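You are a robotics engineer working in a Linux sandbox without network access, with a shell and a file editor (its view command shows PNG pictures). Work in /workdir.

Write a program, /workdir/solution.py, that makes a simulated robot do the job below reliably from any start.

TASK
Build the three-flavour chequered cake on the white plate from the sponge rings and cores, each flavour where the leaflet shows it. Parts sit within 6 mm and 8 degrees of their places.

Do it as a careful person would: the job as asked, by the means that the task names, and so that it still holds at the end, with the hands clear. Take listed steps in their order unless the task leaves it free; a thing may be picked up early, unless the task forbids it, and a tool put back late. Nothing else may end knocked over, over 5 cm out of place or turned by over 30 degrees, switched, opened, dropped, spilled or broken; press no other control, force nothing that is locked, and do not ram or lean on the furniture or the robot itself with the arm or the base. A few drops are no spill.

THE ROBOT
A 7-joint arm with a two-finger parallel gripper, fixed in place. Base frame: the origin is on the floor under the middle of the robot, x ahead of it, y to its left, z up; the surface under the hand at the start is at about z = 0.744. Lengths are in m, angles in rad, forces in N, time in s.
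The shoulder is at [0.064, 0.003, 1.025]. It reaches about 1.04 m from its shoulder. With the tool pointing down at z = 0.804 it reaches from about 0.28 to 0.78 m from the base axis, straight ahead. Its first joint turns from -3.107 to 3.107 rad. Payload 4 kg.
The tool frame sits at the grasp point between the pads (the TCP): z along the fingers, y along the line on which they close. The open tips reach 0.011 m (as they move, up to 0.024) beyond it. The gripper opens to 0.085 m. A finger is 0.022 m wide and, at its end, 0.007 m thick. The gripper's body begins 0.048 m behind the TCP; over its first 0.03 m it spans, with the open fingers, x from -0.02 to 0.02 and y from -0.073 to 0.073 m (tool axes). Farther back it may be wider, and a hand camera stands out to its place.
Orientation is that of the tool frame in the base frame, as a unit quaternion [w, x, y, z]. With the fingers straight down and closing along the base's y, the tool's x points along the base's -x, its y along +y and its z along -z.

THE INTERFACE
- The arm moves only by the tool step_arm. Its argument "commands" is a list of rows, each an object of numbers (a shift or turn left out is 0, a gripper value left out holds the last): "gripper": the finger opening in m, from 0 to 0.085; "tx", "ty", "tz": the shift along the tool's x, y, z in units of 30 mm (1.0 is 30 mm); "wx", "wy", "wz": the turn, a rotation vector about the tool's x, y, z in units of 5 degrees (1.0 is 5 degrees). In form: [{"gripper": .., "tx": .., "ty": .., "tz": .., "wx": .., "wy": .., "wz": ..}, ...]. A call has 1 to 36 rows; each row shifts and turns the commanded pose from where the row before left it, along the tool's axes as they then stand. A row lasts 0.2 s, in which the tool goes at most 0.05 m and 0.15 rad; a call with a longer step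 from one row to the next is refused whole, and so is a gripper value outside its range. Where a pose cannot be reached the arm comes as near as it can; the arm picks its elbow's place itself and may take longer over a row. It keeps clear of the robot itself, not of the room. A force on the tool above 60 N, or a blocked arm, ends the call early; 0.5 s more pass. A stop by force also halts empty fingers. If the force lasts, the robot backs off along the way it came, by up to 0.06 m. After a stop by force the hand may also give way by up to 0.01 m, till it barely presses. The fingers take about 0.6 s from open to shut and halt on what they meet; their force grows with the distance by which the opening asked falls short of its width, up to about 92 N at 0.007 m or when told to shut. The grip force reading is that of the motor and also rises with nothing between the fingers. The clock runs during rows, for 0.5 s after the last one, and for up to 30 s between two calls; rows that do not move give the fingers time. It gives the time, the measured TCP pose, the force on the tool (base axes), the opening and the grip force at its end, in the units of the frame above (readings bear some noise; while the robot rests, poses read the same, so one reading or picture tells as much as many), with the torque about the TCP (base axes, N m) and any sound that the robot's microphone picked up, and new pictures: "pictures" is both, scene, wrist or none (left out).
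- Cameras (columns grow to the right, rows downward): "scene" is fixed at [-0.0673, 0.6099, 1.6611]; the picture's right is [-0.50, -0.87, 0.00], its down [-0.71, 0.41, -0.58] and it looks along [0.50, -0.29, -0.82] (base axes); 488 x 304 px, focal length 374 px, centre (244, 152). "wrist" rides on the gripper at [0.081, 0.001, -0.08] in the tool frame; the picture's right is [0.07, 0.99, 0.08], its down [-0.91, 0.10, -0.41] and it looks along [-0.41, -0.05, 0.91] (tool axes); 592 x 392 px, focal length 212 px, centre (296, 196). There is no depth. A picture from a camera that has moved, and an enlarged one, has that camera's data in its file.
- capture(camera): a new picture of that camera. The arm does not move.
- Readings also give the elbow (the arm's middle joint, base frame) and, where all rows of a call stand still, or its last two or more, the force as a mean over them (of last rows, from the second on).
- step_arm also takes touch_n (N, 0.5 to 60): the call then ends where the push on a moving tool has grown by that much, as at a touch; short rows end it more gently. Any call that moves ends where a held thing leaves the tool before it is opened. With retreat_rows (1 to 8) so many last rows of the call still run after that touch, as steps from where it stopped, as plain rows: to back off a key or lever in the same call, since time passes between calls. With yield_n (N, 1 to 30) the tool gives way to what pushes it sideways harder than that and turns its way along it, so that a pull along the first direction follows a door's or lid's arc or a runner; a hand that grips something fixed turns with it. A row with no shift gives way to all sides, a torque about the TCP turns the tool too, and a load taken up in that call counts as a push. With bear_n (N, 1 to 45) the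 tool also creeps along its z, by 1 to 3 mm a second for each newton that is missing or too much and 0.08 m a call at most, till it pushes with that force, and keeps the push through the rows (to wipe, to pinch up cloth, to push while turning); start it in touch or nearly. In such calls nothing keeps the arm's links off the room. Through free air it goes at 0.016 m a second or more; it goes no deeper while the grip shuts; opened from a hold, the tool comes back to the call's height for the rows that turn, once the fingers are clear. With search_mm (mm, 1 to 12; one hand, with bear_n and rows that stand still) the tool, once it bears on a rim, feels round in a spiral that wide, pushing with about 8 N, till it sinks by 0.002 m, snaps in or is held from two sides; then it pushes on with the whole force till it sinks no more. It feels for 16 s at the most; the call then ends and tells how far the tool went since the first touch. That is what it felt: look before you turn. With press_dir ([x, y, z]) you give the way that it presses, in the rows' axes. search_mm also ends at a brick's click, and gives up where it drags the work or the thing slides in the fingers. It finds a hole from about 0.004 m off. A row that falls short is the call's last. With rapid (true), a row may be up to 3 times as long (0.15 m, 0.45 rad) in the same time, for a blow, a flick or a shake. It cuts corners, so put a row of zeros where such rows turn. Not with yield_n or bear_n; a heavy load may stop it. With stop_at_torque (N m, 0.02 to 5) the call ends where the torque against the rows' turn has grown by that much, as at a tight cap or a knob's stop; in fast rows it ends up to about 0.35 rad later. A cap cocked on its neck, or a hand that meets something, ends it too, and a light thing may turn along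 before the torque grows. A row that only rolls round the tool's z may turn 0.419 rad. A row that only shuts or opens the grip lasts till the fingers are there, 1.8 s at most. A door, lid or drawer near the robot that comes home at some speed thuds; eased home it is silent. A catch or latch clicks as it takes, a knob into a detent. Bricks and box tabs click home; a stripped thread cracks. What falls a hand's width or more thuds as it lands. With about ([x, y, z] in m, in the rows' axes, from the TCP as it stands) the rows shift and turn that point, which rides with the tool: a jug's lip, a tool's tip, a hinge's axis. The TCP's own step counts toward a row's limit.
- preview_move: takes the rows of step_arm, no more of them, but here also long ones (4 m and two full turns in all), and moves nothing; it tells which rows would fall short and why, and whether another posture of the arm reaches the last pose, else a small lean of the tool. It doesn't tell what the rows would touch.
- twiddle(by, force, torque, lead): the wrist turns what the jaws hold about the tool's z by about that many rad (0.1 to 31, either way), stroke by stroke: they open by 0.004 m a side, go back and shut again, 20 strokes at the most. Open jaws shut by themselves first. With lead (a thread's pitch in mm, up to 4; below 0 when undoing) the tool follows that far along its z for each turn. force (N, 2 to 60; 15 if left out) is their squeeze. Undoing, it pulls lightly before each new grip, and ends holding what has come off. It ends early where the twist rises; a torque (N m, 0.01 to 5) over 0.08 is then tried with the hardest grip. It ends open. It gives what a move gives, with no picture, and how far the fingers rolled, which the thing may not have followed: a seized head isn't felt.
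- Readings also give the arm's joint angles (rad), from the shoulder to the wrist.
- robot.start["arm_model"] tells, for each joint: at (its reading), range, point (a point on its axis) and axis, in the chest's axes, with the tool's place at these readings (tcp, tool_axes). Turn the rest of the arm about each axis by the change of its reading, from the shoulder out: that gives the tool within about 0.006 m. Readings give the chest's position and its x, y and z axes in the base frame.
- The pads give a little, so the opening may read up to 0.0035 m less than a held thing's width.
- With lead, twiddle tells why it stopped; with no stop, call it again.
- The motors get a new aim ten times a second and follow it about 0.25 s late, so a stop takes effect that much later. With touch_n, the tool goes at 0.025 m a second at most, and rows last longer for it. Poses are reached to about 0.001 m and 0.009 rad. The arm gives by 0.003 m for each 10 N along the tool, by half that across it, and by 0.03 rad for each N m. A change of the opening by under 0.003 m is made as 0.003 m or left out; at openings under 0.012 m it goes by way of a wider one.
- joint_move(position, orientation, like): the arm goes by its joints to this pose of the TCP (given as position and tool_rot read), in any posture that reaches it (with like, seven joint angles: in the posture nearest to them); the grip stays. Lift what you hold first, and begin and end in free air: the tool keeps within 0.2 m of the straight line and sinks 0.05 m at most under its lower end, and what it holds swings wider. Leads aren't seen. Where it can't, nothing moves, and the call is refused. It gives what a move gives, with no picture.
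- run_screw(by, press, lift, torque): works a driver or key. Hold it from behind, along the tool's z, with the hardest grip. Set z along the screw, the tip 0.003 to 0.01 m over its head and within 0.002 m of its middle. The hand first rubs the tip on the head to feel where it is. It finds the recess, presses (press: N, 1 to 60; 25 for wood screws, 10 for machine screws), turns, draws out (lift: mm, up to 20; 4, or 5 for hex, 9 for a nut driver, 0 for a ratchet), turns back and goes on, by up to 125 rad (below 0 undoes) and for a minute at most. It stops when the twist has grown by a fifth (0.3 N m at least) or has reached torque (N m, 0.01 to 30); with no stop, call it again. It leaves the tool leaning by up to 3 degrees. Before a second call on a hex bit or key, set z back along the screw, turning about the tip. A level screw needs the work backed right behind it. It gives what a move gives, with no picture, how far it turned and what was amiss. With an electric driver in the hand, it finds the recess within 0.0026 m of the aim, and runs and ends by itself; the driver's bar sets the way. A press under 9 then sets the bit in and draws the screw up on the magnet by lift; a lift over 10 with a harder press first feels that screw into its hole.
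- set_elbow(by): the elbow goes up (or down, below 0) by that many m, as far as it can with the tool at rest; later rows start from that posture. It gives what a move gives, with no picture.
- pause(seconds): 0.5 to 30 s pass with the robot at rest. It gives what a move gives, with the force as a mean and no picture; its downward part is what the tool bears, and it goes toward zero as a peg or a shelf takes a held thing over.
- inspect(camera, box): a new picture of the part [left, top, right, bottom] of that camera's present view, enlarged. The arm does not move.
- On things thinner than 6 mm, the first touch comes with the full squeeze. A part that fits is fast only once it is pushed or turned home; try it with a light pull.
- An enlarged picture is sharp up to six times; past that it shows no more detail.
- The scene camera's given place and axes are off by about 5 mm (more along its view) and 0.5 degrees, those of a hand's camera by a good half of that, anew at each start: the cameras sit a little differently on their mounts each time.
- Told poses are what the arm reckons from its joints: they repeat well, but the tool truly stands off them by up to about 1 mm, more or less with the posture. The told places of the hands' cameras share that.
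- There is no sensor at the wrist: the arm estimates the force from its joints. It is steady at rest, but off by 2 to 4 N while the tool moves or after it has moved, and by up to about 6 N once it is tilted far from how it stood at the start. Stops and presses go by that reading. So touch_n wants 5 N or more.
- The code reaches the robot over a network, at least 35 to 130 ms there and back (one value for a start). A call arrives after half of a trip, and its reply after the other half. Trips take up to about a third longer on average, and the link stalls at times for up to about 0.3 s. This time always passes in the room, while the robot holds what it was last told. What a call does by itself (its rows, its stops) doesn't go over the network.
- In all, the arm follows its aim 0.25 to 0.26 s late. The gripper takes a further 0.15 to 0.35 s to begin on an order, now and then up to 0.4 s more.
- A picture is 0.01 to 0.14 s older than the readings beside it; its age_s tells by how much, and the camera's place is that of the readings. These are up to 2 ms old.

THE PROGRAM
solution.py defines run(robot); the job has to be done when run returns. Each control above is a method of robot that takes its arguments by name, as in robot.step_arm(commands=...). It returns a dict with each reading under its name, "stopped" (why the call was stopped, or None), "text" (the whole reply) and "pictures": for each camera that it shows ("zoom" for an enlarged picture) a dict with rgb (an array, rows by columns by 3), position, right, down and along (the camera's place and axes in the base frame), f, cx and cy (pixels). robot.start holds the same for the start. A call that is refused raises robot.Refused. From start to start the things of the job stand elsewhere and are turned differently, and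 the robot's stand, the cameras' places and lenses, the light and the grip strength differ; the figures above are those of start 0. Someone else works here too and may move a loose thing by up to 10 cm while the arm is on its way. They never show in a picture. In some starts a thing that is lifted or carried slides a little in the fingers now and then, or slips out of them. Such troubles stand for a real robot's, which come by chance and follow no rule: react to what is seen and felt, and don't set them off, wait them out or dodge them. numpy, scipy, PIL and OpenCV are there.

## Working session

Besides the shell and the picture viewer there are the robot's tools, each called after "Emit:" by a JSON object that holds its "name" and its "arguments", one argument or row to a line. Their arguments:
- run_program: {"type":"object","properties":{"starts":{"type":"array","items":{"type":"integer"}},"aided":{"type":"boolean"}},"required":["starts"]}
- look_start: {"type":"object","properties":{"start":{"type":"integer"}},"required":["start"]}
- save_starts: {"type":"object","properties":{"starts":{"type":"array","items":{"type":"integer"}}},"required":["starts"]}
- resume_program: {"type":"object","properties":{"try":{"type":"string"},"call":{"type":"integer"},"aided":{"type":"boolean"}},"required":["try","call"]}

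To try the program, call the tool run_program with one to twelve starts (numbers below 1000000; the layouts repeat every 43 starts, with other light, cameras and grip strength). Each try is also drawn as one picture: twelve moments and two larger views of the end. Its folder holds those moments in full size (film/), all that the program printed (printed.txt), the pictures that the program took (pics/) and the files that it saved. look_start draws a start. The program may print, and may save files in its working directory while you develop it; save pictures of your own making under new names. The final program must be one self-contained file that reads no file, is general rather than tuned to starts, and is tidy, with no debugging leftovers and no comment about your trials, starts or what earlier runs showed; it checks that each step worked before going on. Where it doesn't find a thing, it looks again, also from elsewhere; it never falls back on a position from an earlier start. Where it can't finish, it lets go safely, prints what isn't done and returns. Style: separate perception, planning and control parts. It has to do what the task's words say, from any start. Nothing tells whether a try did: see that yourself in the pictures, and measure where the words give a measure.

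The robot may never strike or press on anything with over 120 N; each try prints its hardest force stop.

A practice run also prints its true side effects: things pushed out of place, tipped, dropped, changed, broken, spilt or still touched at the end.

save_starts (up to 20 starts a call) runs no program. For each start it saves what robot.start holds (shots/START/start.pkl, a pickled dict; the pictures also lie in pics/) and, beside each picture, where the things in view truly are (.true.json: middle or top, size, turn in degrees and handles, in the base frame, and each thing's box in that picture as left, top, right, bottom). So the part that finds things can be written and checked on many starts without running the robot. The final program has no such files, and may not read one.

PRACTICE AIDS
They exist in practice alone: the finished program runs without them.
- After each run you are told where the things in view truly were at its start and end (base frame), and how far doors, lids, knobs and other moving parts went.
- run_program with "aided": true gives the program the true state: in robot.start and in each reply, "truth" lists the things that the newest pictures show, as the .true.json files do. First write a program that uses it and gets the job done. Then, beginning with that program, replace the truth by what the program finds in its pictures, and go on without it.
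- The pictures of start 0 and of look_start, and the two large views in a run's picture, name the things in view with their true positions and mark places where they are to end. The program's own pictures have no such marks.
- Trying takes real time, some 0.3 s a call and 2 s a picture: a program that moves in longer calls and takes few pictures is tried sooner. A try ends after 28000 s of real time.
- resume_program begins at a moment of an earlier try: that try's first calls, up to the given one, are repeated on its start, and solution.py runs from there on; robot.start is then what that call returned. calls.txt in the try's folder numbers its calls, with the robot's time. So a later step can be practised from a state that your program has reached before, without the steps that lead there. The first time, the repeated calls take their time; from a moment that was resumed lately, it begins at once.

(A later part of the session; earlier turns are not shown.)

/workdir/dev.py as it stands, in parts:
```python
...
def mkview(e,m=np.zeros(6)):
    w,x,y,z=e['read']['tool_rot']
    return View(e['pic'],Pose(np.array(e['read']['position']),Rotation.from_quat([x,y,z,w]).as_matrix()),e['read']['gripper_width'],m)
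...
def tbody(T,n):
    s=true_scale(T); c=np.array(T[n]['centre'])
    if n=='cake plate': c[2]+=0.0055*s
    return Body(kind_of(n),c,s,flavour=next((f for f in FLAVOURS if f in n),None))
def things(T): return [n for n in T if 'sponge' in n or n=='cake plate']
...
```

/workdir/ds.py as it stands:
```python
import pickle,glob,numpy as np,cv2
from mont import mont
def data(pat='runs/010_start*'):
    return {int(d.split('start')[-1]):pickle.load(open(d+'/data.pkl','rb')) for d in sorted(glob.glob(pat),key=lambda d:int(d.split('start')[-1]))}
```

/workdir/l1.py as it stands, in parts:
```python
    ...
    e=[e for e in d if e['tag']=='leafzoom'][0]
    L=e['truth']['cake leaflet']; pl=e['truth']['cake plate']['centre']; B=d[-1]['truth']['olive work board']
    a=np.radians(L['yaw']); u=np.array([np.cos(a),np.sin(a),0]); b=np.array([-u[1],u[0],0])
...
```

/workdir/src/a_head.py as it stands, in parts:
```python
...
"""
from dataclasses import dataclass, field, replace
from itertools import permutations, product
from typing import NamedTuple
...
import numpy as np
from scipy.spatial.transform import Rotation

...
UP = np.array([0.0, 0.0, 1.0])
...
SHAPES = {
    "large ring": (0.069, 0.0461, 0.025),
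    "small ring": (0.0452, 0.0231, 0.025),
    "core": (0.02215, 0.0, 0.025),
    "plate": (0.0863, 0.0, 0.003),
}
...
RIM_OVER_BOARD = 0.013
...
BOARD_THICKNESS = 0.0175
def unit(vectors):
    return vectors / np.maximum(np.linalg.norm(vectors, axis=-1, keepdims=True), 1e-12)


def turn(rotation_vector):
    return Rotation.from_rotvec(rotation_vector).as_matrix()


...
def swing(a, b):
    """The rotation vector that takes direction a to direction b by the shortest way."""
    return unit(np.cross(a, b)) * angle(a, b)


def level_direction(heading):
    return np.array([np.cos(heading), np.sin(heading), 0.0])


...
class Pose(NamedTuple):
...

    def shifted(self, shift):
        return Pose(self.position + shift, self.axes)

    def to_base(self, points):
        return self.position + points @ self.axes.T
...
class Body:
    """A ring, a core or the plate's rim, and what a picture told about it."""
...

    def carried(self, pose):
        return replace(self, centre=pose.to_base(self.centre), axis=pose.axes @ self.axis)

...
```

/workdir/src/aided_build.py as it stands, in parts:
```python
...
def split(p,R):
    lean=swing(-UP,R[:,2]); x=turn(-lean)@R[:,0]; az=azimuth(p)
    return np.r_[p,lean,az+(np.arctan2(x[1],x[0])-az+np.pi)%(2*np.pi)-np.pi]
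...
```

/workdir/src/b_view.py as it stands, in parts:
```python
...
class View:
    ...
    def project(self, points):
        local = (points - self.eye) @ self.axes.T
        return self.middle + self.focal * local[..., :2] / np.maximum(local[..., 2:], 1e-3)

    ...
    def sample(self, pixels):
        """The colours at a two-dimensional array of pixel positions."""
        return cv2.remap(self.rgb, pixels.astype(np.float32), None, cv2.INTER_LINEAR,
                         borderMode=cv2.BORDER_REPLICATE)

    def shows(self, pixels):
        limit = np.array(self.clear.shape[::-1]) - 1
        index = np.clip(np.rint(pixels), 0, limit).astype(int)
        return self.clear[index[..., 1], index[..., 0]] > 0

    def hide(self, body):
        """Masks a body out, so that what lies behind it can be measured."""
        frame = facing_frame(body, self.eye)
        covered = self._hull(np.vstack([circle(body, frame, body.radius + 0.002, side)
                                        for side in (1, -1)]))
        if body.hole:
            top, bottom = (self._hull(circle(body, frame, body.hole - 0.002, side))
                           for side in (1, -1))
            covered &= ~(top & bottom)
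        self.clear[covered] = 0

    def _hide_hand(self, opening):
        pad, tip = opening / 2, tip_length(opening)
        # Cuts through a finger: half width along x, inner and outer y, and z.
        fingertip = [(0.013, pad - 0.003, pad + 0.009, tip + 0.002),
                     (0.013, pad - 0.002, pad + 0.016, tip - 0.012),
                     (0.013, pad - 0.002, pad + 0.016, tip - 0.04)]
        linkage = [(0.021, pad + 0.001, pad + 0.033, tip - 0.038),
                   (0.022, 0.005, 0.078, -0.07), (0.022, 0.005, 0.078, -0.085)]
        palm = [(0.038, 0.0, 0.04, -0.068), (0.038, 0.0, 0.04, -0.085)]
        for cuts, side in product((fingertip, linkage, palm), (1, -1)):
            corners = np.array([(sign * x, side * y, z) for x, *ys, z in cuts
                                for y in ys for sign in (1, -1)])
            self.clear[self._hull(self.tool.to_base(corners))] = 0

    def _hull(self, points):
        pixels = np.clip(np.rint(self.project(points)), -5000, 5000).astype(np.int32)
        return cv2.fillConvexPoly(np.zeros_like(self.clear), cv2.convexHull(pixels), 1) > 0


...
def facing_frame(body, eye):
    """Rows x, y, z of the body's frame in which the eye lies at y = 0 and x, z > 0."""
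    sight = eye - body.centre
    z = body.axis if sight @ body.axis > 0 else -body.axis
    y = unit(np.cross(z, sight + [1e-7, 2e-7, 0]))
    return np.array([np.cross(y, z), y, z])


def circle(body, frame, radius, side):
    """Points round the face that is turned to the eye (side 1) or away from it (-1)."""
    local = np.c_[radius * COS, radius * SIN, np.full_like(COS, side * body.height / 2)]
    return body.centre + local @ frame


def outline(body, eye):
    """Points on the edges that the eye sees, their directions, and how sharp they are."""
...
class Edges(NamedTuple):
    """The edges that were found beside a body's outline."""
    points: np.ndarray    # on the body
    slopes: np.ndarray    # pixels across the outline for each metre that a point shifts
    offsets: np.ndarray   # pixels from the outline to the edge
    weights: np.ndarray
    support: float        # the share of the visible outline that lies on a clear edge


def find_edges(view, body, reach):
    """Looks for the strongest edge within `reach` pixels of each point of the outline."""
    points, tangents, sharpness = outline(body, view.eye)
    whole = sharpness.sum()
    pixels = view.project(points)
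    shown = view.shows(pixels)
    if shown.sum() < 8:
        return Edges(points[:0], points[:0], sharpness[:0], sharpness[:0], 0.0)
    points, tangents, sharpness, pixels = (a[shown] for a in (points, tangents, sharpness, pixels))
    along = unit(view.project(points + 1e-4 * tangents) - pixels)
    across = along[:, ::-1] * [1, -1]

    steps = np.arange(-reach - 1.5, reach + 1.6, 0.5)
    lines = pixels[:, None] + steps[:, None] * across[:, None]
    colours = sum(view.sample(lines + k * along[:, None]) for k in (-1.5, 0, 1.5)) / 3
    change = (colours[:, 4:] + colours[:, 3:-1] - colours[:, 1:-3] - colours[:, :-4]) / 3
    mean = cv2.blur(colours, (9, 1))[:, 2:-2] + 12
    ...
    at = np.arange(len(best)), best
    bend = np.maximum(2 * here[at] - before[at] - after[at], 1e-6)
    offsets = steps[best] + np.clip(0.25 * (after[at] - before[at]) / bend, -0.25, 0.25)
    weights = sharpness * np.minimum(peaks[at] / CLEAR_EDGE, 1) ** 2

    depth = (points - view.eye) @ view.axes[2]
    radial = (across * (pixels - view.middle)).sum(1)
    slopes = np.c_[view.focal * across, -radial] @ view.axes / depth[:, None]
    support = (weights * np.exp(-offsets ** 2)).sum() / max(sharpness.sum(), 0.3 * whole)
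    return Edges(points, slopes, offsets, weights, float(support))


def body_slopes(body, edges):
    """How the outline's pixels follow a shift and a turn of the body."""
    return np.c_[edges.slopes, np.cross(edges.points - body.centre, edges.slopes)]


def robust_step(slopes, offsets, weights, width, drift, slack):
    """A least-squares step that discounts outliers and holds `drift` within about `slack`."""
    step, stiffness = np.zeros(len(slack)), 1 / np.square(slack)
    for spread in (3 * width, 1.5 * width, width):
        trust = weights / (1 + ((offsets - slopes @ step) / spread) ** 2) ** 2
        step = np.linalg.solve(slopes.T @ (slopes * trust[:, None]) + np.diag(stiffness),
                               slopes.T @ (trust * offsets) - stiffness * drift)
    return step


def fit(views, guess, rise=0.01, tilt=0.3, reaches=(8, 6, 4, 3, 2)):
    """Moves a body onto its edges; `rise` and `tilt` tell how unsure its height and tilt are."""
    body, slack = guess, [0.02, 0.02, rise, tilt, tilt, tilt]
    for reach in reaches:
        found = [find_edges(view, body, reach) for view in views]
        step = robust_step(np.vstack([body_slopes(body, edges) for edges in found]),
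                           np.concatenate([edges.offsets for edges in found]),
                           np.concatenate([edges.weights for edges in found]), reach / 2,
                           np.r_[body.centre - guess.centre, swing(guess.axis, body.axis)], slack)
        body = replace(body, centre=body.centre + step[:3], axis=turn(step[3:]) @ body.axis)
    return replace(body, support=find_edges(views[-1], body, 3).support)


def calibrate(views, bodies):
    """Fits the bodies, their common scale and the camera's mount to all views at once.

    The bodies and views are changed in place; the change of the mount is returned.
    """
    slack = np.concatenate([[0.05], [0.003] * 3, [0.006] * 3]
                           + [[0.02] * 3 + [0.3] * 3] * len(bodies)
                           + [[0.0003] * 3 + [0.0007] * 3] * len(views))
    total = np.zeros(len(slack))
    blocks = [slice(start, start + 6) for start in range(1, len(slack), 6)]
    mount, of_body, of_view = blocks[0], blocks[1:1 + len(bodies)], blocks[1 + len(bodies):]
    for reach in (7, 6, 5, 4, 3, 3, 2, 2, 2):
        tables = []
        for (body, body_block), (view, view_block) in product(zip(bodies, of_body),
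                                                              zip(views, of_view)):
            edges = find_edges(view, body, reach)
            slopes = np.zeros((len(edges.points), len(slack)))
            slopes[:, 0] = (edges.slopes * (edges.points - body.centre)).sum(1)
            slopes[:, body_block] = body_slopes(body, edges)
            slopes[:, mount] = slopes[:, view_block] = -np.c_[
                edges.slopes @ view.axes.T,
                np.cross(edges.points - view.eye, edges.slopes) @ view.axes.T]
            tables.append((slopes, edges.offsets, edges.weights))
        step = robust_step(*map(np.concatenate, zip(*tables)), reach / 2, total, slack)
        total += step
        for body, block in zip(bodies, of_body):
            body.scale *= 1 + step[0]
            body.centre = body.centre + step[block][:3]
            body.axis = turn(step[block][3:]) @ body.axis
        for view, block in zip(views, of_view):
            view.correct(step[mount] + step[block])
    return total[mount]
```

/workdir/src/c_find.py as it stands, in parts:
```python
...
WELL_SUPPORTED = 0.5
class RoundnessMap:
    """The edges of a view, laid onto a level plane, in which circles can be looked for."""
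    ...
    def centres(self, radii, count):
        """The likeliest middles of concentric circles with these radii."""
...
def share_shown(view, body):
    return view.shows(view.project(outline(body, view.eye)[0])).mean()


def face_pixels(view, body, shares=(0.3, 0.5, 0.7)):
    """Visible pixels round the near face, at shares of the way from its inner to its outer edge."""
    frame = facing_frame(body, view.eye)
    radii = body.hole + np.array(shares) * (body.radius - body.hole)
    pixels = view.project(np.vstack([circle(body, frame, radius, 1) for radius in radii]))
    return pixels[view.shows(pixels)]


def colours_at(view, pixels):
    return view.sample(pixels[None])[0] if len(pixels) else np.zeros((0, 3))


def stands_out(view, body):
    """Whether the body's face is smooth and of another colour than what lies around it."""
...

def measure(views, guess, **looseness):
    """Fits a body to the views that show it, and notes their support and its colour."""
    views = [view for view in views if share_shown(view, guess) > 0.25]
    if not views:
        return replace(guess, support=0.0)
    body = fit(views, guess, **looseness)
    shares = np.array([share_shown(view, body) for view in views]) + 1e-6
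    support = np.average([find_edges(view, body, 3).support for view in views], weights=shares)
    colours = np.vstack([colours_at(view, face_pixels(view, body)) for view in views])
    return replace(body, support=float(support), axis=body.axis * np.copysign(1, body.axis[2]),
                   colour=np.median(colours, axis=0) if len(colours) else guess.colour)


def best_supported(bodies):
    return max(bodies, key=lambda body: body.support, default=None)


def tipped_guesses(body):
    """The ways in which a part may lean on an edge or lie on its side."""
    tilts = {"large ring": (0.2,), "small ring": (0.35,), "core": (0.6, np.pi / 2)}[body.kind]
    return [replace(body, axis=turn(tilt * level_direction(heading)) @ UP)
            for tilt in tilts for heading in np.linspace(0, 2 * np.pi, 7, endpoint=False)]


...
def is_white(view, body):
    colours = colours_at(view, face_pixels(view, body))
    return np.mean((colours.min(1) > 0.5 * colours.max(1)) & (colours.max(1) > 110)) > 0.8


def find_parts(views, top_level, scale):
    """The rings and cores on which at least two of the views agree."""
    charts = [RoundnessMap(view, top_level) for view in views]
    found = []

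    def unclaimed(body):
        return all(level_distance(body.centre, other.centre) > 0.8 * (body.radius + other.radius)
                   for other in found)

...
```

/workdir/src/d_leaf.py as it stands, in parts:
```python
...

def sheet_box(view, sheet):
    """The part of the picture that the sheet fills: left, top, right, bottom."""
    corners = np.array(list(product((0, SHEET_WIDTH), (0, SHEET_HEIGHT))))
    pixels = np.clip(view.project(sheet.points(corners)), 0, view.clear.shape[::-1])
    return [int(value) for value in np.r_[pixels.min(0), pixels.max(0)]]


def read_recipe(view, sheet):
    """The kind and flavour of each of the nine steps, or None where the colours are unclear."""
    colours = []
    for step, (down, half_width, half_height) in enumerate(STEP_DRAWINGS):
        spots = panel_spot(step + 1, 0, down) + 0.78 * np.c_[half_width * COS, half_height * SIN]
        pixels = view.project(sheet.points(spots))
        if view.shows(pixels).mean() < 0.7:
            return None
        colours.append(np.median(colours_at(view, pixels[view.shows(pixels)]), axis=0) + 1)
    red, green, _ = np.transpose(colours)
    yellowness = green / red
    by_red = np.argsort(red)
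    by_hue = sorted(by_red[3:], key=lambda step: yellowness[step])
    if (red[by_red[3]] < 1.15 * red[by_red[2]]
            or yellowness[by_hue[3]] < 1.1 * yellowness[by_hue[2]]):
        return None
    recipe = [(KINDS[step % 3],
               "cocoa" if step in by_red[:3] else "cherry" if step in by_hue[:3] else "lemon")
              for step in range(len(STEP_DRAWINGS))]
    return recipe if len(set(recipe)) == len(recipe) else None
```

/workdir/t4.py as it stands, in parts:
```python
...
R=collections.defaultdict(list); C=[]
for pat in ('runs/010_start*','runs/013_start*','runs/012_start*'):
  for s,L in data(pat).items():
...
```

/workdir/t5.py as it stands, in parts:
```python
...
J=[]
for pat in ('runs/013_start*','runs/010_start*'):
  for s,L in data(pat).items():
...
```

View /workdir/v/a.png

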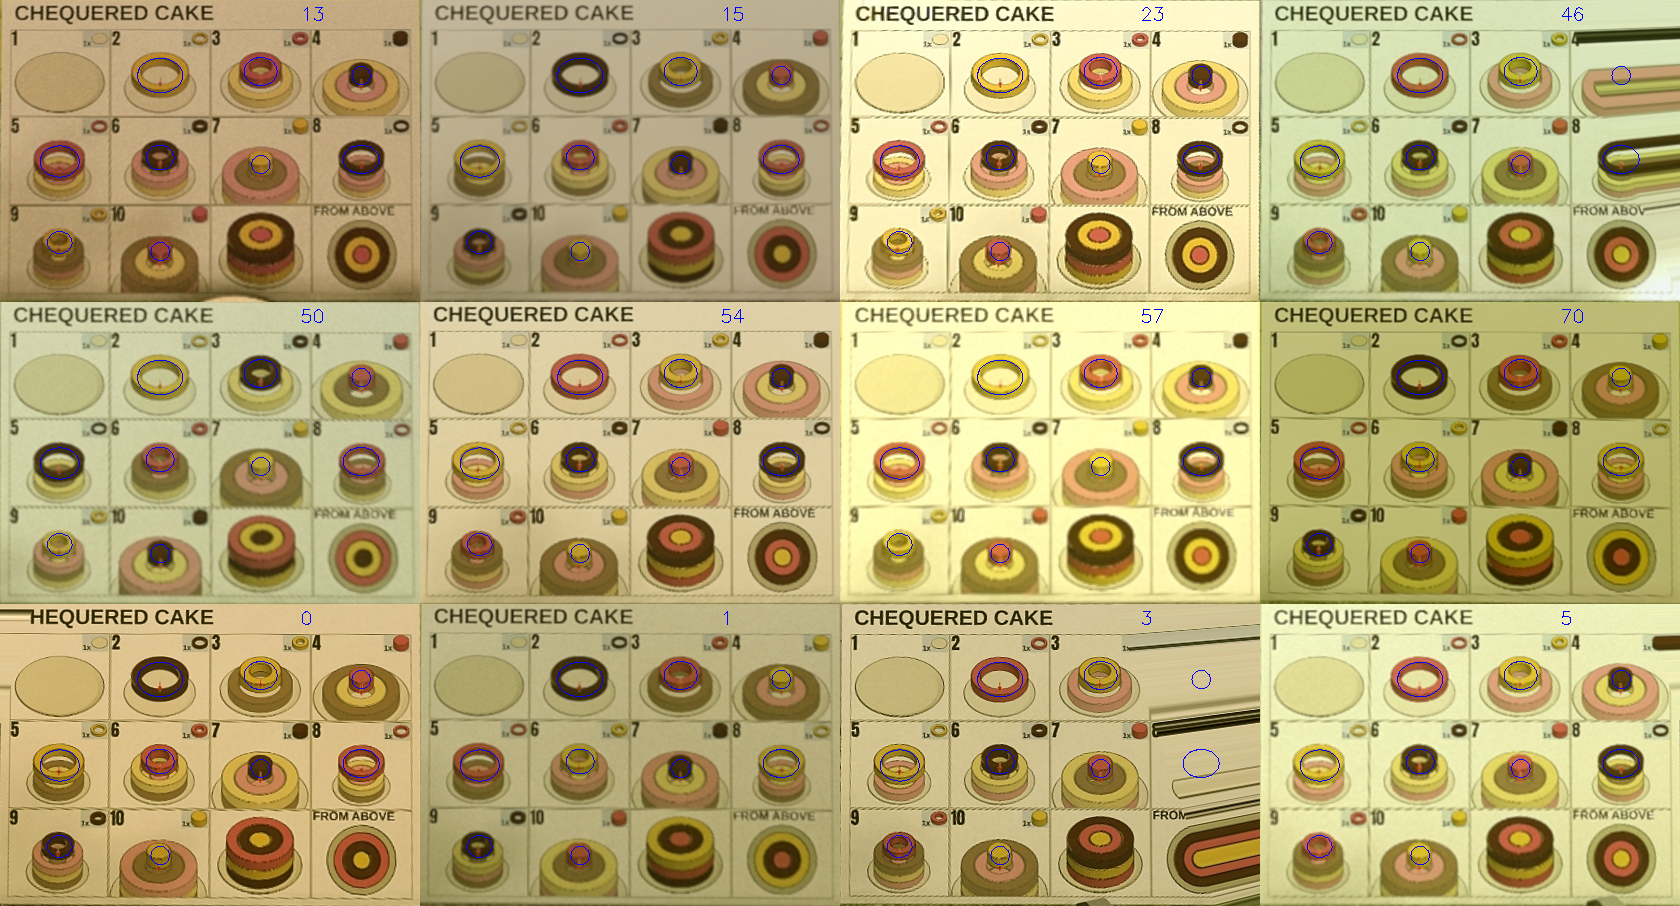

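```bash
cd /workdir && export OMP_NUM_THREADS=1 OPENBLAS_NUM_THREADS=1; python3 - <<'EOF'
s=open('src/d_leaf.py').read()
a=s.index('def sheet_box'); b=s.index('def read_recipe'); s=s[:a]+s[b:]
open('src/d_leaf.py','w').write(s)

s=open('src/a_head.py').read()
s=s.replace("from itertools import permutations, product","from itertools import product").replace("from scipy.spatial","from scipy.optimize import linear_sum_assignment\nfrom scipy.spatial")
s=s.replace('''    def carried(self, pose):''','''    def shifted(self, shift):
        return replace(self, centre=self.centre + shift)

    def carried(self, pose):''')
open('src/a_head.py','w').write(s)

s=open('src/b_view.py').read()
s=s.replace('''def find_edges(view, body, reach):
    """Looks for the strongest edge within `reach` pixels of each point of the outline."""
    points, tangents, sharpness = outline(body, view.eye)
    whole = sharpness.sum()
    pixels = view.project(points)
    shown = view.shows(pixels)
    if shown.sum() < 8:
        return Edges(points[:0], points[:0], sharpness[:0], sharpness[:0], 0.0)
''','''def in_sight(points, eye, others):
    """Which points no other body hides from the eye."""
    rays = points[:, None] + np.geomspace(0.003, 0.1, 14)[:, None] * unit(eye - points)[:, None]
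    free = np.ones(len(points), bool)
    for other in others:
        free &= other.distance(rays).min(1) > -0.0005
    return free


def find_edges(view, body, reach, others=()):
    """Looks for the strongest edge within `reach` pixels of each point of the outline."""
    points, tangents, sharpness = outline(body, view.eye)
    whole = sharpness.sum()
    pixels = view.project(points)
    shown = view.shows(pixels)
    if others:
        shown &= in_sight(points, view.eye, others)
    if shown.sum() < 8:
        return Edges(points[:0], points[:0], sharpness[:0], sharpness[:0], 0.0, 0.0)
''')
s=s.replace('''    support: float        # the share of the visible outline that lies on a clear edge
''','''    extent: float         # how much of the outline shows
    support: float        # the share of that which lies on a clear edge
''')
s=s.replace('''    whole = sharpness.sum()
''','')
s=s.replace('''    support = (weights * np.exp(-offsets ** 2)).sum() / max(sharpness.sum(), 0.3 * whole)
    return Edges(points, slopes, offsets, weights, float(support))
''','''    leeway = np.maximum(1.0, 0.0008 * view.focal / depth)
    support = (weights * np.exp(-(offsets / leeway) ** 2)).sum() / sharpness.sum()
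    return Edges(points, slopes, offsets, weights, sharpness.sum(), support)


def joint_support(found):
    """The support of several outlines together; a short stretch alone proves little."""
    extent = sum(edges.extent for edges in found)
    return float(sum(edges.extent * edges.support for edges in found) / max(extent, 20))
''')
a=s.index('def fit(views'); b=s.index('def calibrate')
s=s[:a]+'''def fit(views, guess, others=(), rise=0.01, tilt=0.3, reaches=(8, 6, 4, 3, 2)):
    """Moves a body onto its edges; `rise` and `tilt` tell how unsure its height and tilt are."""
    body, slack = guess, [0.02, 0.02, rise, tilt, tilt, tilt]
    for reach in reaches:
        found = [find_edges(view, body, reach, others) for view in views]
        drift = np.r_[body.centre - guess.centre, swing(guess.axis, body.axis)]
        step = robust_step([body_slopes(body, edges) for edges in found], found, reach, drift,
                           slack)
        body = replace(body, centre=body.centre + step[:3], axis=turn(step[3:]) @ body.axis)
    return replace(body, support=joint_support([find_edges(view, body, 3, others)
                                                for view in views]))


def fit_stack(view, bodies, shift):
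    """Slides a stack of bodies, as one, onto its edges. Gives its shift and the support."""
    for reach in (8, 5, 3, 3):
        moved = [body.shifted(shift) for body in bodies]
        found = [find_edges(view, body, reach, [other for other in moved if other is not body])
                 for body in moved]
        shift = shift + robust_step([edges.slopes for edges in found], found, reach, np.zeros(3),
                                    [0.01, 0.01, 1e-6])
    return shift, joint_support(found)


'''+s[b:]
s=s.replace('''def robust_step(slopes, offsets, weights, width, drift, slack):
    """A least-squares step that discounts outliers and holds `drift` within about `slack`."""
    step, stiffness = np.zeros(len(slack)), 1 / np.square(slack)
    for spread in (3 * width, 1.5 * width, width):
''','''def robust_step(slopes, found, reach, drift, slack):
    """A least-squares step that discounts outliers and holds `drift` within about `slack`."""
    slopes = np.vstack(slopes)
    offsets = np.concatenate([edges.offsets for edges in found])
    weights = np.concatenate([edges.weights for edges in found])
    step, stiffness = np.zeros(len(slack)), 1 / np.square(slack)
    for spread in (1.5 * reach, 0.75 * reach, 0.5 * reach):
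''')
a=s.index('    for reach in (7, 6, 5'); b=s.index('        total += step')
s=s[:a]+'''    for index, reach in enumerate((7, 6, 5, 4, 3, 3, 3, 2, 2)):
        tables, found = [], []
        for (body, body_block), (view, view_block) in product(zip(bodies, of_body),
                                                              zip(views, of_view)):
            edges = find_edges(view, body, reach)
            if index > 3 and edges.support < 0.4:
                continue  # the body stood elsewhere when this picture was taken
            slopes = np.zeros((len(edges.points), len(slack)))
            slopes[:, 0] = (edges.slopes * (edges.points - body.centre)).sum(1)
            slopes[:, body_block] = body_slopes(body, edges)
            slopes[:, mount] = slopes[:, view_block] = -np.c_[
                edges.slopes @ view.axes.T,
                np.cross(edges.points - view.eye, edges.slopes) @ view.axes.T]
            tables.append(slopes)
            found.append(edges)
        if not found:
            break
        step = robust_step(tables, found, reach, total, slack)
'''+s[b:]
open('src/b_view.py','w').write(s)

s=open('src/c_find.py').read()
a=s.index('def measure'); b=s.index('def best_supported')
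s=s[:a]+'''def measure(views, guess, **options):
    """Fits a body to those of the views that show it, and notes its colour."""
    views = [view for view in views if share_shown(view, guess) > 0.25]
    if not views:
        return replace(guess, support=0.0)
    body = fit(views, guess, **options)
    colours = np.vstack([colours_at(view, face_pixels(view, body)) for view in views])
    if not len(colours):
        return replace(guess, support=0.0)
    return replace(body, axis=body.axis * np.copysign(1, body.axis[2]),
                   colour=np.median(colours, axis=0))


'''+s[b:]
a=s.index('def find_parts')
s=s[:a]+'''def clashes(body, other):
    """Whether a find is only another reading of a known body, or of that body's hole."""
    if body.radius > 0.8 * other.hole and np.linalg.norm(body.centre - other.centre) < 0.014:
        return True
    frame = facing_frame(body, body.centre + body.axis)
    inside = circle(body, frame, (body.radius + body.hole) / 2, 0)
    return other.distance(inside).min() < 0.004


def find_parts(views, top_level, scale, known, wanted):
    """Rings and cores besides the known bodies on which at least two of the views agree.

    `wanted` lists the kind of each part that is looked for.
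    """
    found = []

    def unclaimed(body):
        return not any(clashes(body, other) for other in known + found)

    def claim(bodies, least):
        for body in sorted(bodies, key=lambda b: -b.support - 0.2 * bool(b.hole)):
            if (body.support > least and unclaimed(body)
                    and -0.04 < body.centre[2] - top_level < 0.025
                    and sum(stands_out(view, body) for view in views) > 1):
                found.append(body)

    guesses = []
    for view in views:
        chart = RoundnessMap(view, top_level)
        for kind in sorted(set(wanted)):
            radius, hole, height = np.array(SHAPES[kind]) * scale
            bodies = [Body(kind, centre - UP * height / 2, scale)
                      for centre in chart.centres([radius, hole], 10 if hole else 30)]
            guesses += [(view, body) for body in bodies if stands_out(view, body)]
    flat = [measure([view], guess) for view, guess in guesses]
    flat = [measure(views, body, others=known) for body in flat if body.support > 0.4]
    claim(flat, 0.7)

    missing = [kind for kind in wanted
               if sum(body.kind == kind for body in found) < wanted.count(kind)]
    tipped = [best_supported(measure([view], lean) for lean in tipped_guesses(guess))
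              for view, guess in guesses if guess.kind in missing and unclaimed(guess)]
    tipped = sorted(filter(unclaimed, tipped), key=lambda body: -body.support)[:8 * len(views)]
    tipped = [measure(views, lean, others=known) for body in tipped
              if body.support > WELL_SUPPORTED for lean in [body] + tipped_guesses(body)]
    claim(flat + tipped, 0.55)
    return found


# Hue in degrees and the logarithm of the brightness, each with its spread.
FLAVOUR_LOOKS = {"cocoa": (34, 7, -0.85, 0.22), "lemon": (51, 7, -0.1, 0.16),
                 "cherry": (8, 9, -0.14, 0.18)}
WORST_MISFIT = 25.0


def flavour_misfit(colour, flavour):
    hue, _, value = cv2.cvtColor(np.float32([[colour]]) / 255, cv2.COLOR_RGB2HSV)[0, 0]
    usual_hue, hue_spread, usual_light, light_spread = FLAVOUR_LOOKS[flavour]
    return ((((hue - usual_hue + 180) % 360 - 180) / hue_spread) ** 2
            + ((np.log(value + 1e-3) - usual_light) / light_spread) ** 2)


def name_parts(bodies, names):
    """Matches bodies with names, each a kind and a flavour; some may stay without a match."""
    misfit = np.full((len(names), len(bodies)), WORST_MISFIT)
    for (i, (kind, flavour)), (j, body) in product(enumerate(names), enumerate(bodies)):
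        if body.kind == kind:
            doubt = 50 * max(0.0, 0.8 - body.support)
            misfit[i, j] = min(WORST_MISFIT, flavour_misfit(body.colour, flavour) + doubt)
    return {names[i]: replace(bodies[j], flavour=names[i][1])
            for i, j in zip(*linear_sum_assignment(misfit)) if misfit[i, j] < WORST_MISFIT}


def recognised(body):
    return (body.support > WELL_SUPPORTED
            and flavour_misfit(body.colour, body.flavour) < 2 * WORST_MISFIT)


def find_again(views, part, others=()):
    """A part at or close by its known pose, or None."""
    best = measure(views, part, others=others)
    if best.support < 0.7:
        shifts = 0.008 * np.vstack([np.eye(3), -np.eye(3)])
        guesses = tipped_guesses(part) + [part.shifted(shift) for shift in shifts]
        other = best_supported(measure(views, guess, others=others, reaches=(12, 8, 6, 4, 3, 2))
                               for guess in guesses)
        if other.support > best.support + 0.08:
            best = other
    return best if recognised(best) and stands_out(views[-1], best) else None


def find_stack(view, bodies):
    """How far the plate, with what is on it, has been moved; None where it is not seen."""
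    top = [body for body in bodies if body.kind in ("plate", "large ring")][-1]
    chart = RoundnessMap(view, top.centre[2] + top.height / 2)
    shifts = [(centre - top.centre) * [1, 1, 0]
              for centre in chart.centres([top.radius, top.hole], 12)]
    fits = [fit_stack(view, bodies, shift) for shift in shifts if np.linalg.norm(shift) < 0.22]
    fits = [(shift, support) for shift, support in fits if shows_stack(view, bodies, shift, support)]
    return max(fits, key=lambda found: found[1])[0] if fits else None


def shows_stack(view, bodies, shift, support):
    if len(bodies) == 1:
        return support > 0.6 and is_white(view, bodies[0].shifted(shift))
    return support > WELL_SUPPORTED


class Board(NamedTuple):
    """The work board: the middle of its top, the heading of its short side, and half its size."""
    middle: np.ndarray
    heading: float
    half: np.ndarray

    @property
    def axes(self):
        return np.array([level_direction(self.heading), level_direction(self.heading + np.pi / 2)])

    def inset(self, points):
        """How far inside the board's edges points lie, seen from above."""
        return (self.half - np.abs((points - self.middle) @ self.axes.T)).min(-1)

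    def distance(self, points):
        """The distance of points from the board and from the counter under it."""
        over = points[..., 2] - self.middle[2]
        return np.minimum(np.maximum(over, -self.inset(points) - 0.002), over + BOARD_THICKNESS)


def find_board(views, plate, bodies):
    """Finds the board's four edges, where the colourful wood meets the grey counter."""
    origin = plate.centre - UP * RIM_OVER_BOARD * plate.scale
    cell = 0.002
    depths, widths = np.arange(-0.4, 0.3, cell), np.arange(-0.56, 0.56, cell)
    grid = np.dstack(np.meshgrid(depths, widths, indexing="ij"))
    points = origin + grid @ np.eye(2, 3)
    total, count = np.zeros((2,) + points.shape[:2])
    for view in views:
        pixels = view.project(points)
        colours = cv2.GaussianBlur(view.sample(pixels), (0, 0), 1.0) + 5
        shown = view.without(bodies).shows(pixels)
        total += shown * (1 - colours.min(2) / colours.max(2))
        count += shown
    saturation = np.where(count > 0, total / np.maximum(count, 1), np.nan)

    def edge_pair(rises, places, shortest, longest):
        apart = places - places[:, None]
        score = np.where((apart > shortest) & (apart < longest), rises[:, None] - rises, -np.inf)
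        first, last = np.unravel_index(np.argmax(score), score.shape)
        return score[first, last], first, last

    boards = []
    for heading in np.radians(np.arange(-28, 28.1, 0.5)):
        turned = (grid @ turn(-UP * heading)[:2, :2] - grid[0, 0]) / cell
        chart = cv2.remap(saturation, turned[..., ::-1].astype(np.float32), None, cv2.INTER_LINEAR)
        rises = np.nansum(np.gradient(chart, axis=0)[:, np.abs(widths) < 0.36], axis=1)
        long_score, near, far = edge_pair(rises, depths, 0.25, 0.35)
        rises = np.nansum(np.gradient(chart, axis=1)[near:far], axis=0)
        short_score, right, left = edge_pair(rises, widths, 0.65, 0.86)
        low, high = grid[near, right], grid[far, left]
        middle = origin + turn(UP * heading) @ np.r_[(low + high) / 2, 0]
        boards.append((long_score + short_score, Board(middle, heading, (high - low) / 2)))
    return max(boards, key=lambda found: found[0])[1]


'''
s=s.replace('''    colours = colours_at(view, face_pixels(view, body))
    return np.mean((colours.min(1) > 0.5 * colours.max(1)) & (colours.max(1) > 110)) > 0.8''','''    colours = colours_at(view, face_pixels(view, body, (0.3, 0.6, 0.9)))
    pale = (colours.min(1) > 0.45 * colours.max(1)) & (colours.max(1) > 100)
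    return pale.sum() > 0.7 * max(len(pale), 20)''')
open('src/c_find.py','w').write(s)

s=open('src/b_view.py').read()
a=s.index('    def hide(self'); b=s.index('    def _hide_hand')
s=s[:a]+'''    def without(self, bodies):
        """This view with some bodies masked out, to measure what lies behind them."""
        view = copy(self)
        view.clear = self.clear.copy()
        for body in bodies:
            frame = facing_frame(body, self.eye)
            covered = self._hull(np.vstack([circle(body, frame, body.radius + 0.002, side)
                                            for side in (1, -1)]))
            if body.hole:
                top, bottom = (self._hull(circle(body, frame, body.hole - 0.002, side))
                               for side in (1, -1))
                covered &= ~(top & bottom)
            view.clear[covered] = 0
        return view

'''+s[b:]
open('src/b_view.py','w').write(s)
s=open('src/a_head.py').read().replace("from dataclasses","from copy import copy\nfrom dataclasses"); open('src/a_head.py','w').write(s)
EOF
cat > t7.py <<'EOF'
from dev import *
import collections
for pat in ('runs/010_start*','runs/013_start*'):
  for s,L in data(pat).items():
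    E=[e for e in L if e['tag'] in('home','over','survey','plate')]; V=[mkview(e) for e in E]; T=E[-1]['truth']
    B=[tbody(T,n) for n in things(T)]; m=calibrate(V,B); t=time.time()
    bd=find_board([v for v,e in zip(V,E) if e['tag']!='plate'],[b for b in B if b.kind=='plate'][0],B); tb=T['olive work board']
    print(s,((bd.middle-tb['centre'])[:2]*1e3).round(),round(np.degrees(bd.heading)-90-tb['yaw'],1),((2*bd.half[::-1]-tb['size'][:2])*1e3).round(),end=' | ')
print()
R=collections.defaultdict(list)
for s,L in data('runs/012_start*').items():
    E=[e for e in L if e['tag'].split()[0] in('over','survey','look','near')][:8]; V=[mkview(e) for e in E]; T=E[0]['truth']|E[3]['truth']
    B=[tbody(T,n) for n in things(T)]; m=calibrate(V,B); sc=B[0].scale; cake=[b for b in B if b.kind=='plate']
    for e in L:
        tag,_,n=e['tag'].partition(' ')
        if tag not in('look','near','lift','above','mouth','done'): continue
        v=mkview(e,m); tb=replace(tbody(e['truth'],n),scale=sc)
        b=measure([v],tb,others=cake if tag=='done' else (),**(dict(rise=0.0001,tilt=0.003) if tag=='done' else {}))
        R[tag,b.kind].append(np.r_[(b.centre-tb.centre)*1e3,np.degrees(b.tilt),b.support,flavour_misfit(b.colour,b.flavour),stands_out(v,b)])
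        if tag in('above','mouth'):
            sh,su=fit_stack(v.without([b]),cake,np.array([0.002,-0.002,0])); R['stack '+tag,b.kind].append(np.r_[sh*1e3,0,su,0,shows_stack(v.without([b]),cake,sh,su)])
            for a in range(4):
                sh,su=fit_stack(v.without([b]),cake,0.04*level_direction(a*1.57)); R['wrong '+tag,b.kind].append(np.r_[0,0,0,0,-su,0,not shows_stack(v.without([b]),cake,sh,su)])
        if tag=='done': cake.append(b)
for k in sorted(R):
    a=np.array(R[k]); print(k,'mean',a[:,:3].mean(0).round(1),'sd',a[:,:3].std(0).round(1),'tilt<=%.1f sup %.2f..%.2f misfit<=%.0f ok %.2f'%(a[:,3].max(),a[:,4].min(),np.median(a[:,4]),a[:,5].max(),a[:,6].mean()))
EOF
python3 t7.py
```

```text
0 [-158.  180.] -10.5 [30. 30.] | 1 [-203. -184.] 4.5 [-22. -19.] | 3 [-205.   99.] 16.5 [127. -13.] | 5 [-212. -210.] 5.5 [-4. 17.] | 7 [-214.  229.] 7.5 [-26.   5.] | 11 [-211.  163.] 11.5 [22. 14.] | 12 [-186. -237.] 1.5 [-63.  21.] | 14 [-211. -184.] 0.5 [-19.   8.] | 16 [-193.  146.] -5.5 [ 57. -40.] | 17 [-189.  184.] 8.5 [-51.   4.] | 22 [-195.  209.] -5.5 [-7. 19.] | 27 [-187. -201.] -2.5 [-28.  12.] | 2 [-184.  215.] -4.5 [-27.  14.] | 4 [-215. -202.] 14.5 [24. 30.] | 6 [-218. -206.] -1.5 [-25.   8.] | 8 [-176.  189.] 9.5 [-41.  32.] | 13 [-190.  202.] -3.5 [-35.  -2.] | 15 [-186.  156.] 7.5 [-27.  11.] | 23 [-221. -197.] 6.5 [10. -9.] | 46 [-179.  107.] 16.5 [109.  39.] | 50 [-207.  255.] 7.5 [-78.  19.] | 54 [-211. -168.] 12.5 [80. 16.] | 57 [-211. -184.] 0.5 [-19.  10.] | 70 [-186. -197.] -2.5 [-20.  18.] | Traceback (most recent call last):
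  File "/workdir/t7.py", line 19, in <module>
    R[tag,b.kind].append(np.r_[(b.centre-tb.centre)*1e3,np.degrees(b.tilt),b.support,flavour_misfit(b.colour,b.flavour),stands_out(v,b)])
                                                                                     ~~~~~~~~~~~~~~^^^^^^^^^^^^^^^^^^^^
  File "/workdir/src/c_find.py", line 167, in flavour_misfit
    hue, _, value = cv2.cvtColor(np.float32([[colour]]) / 255, cv2.COLOR_RGB2HSV)[0, 0]
                    ~~~~~~~~~~~~^^^^^^^^^^^^^^^^^^^^^^^^^^^^^^^^^^^^^^^^^^^^^^^^^
cv2.error: OpenCV(4.12.0) /io/opencv/modules/imgproc/src/color.simd_helpers.hpp:92: error: (-15:Bad number of channels) in function 'cv::impl::{anonymous}::CvtHelper<VScn, VDcn, VDepth, sizePolicy>::CvtHelper(cv::InputArray, cv::OutputArray, int) [with VScn = cv::impl::{anonymous}::Set<3, 4>; VDcn = cv::impl::{anonymous}::Set<3>; VDepth = cv::impl::{anonymous}::Set<0, 5>; cv::impl::{anonymous}::SizePolicy sizePolicy = cv::impl::<unnamed>::NONE; cv::InputArray = const cv::_InputArray&; cv::OutputArray = const cv::_OutputArray&]'
> Invalid number of channels in input image:
>     'VScn::contains(scn)'
> where
>     'scn' is 1
```

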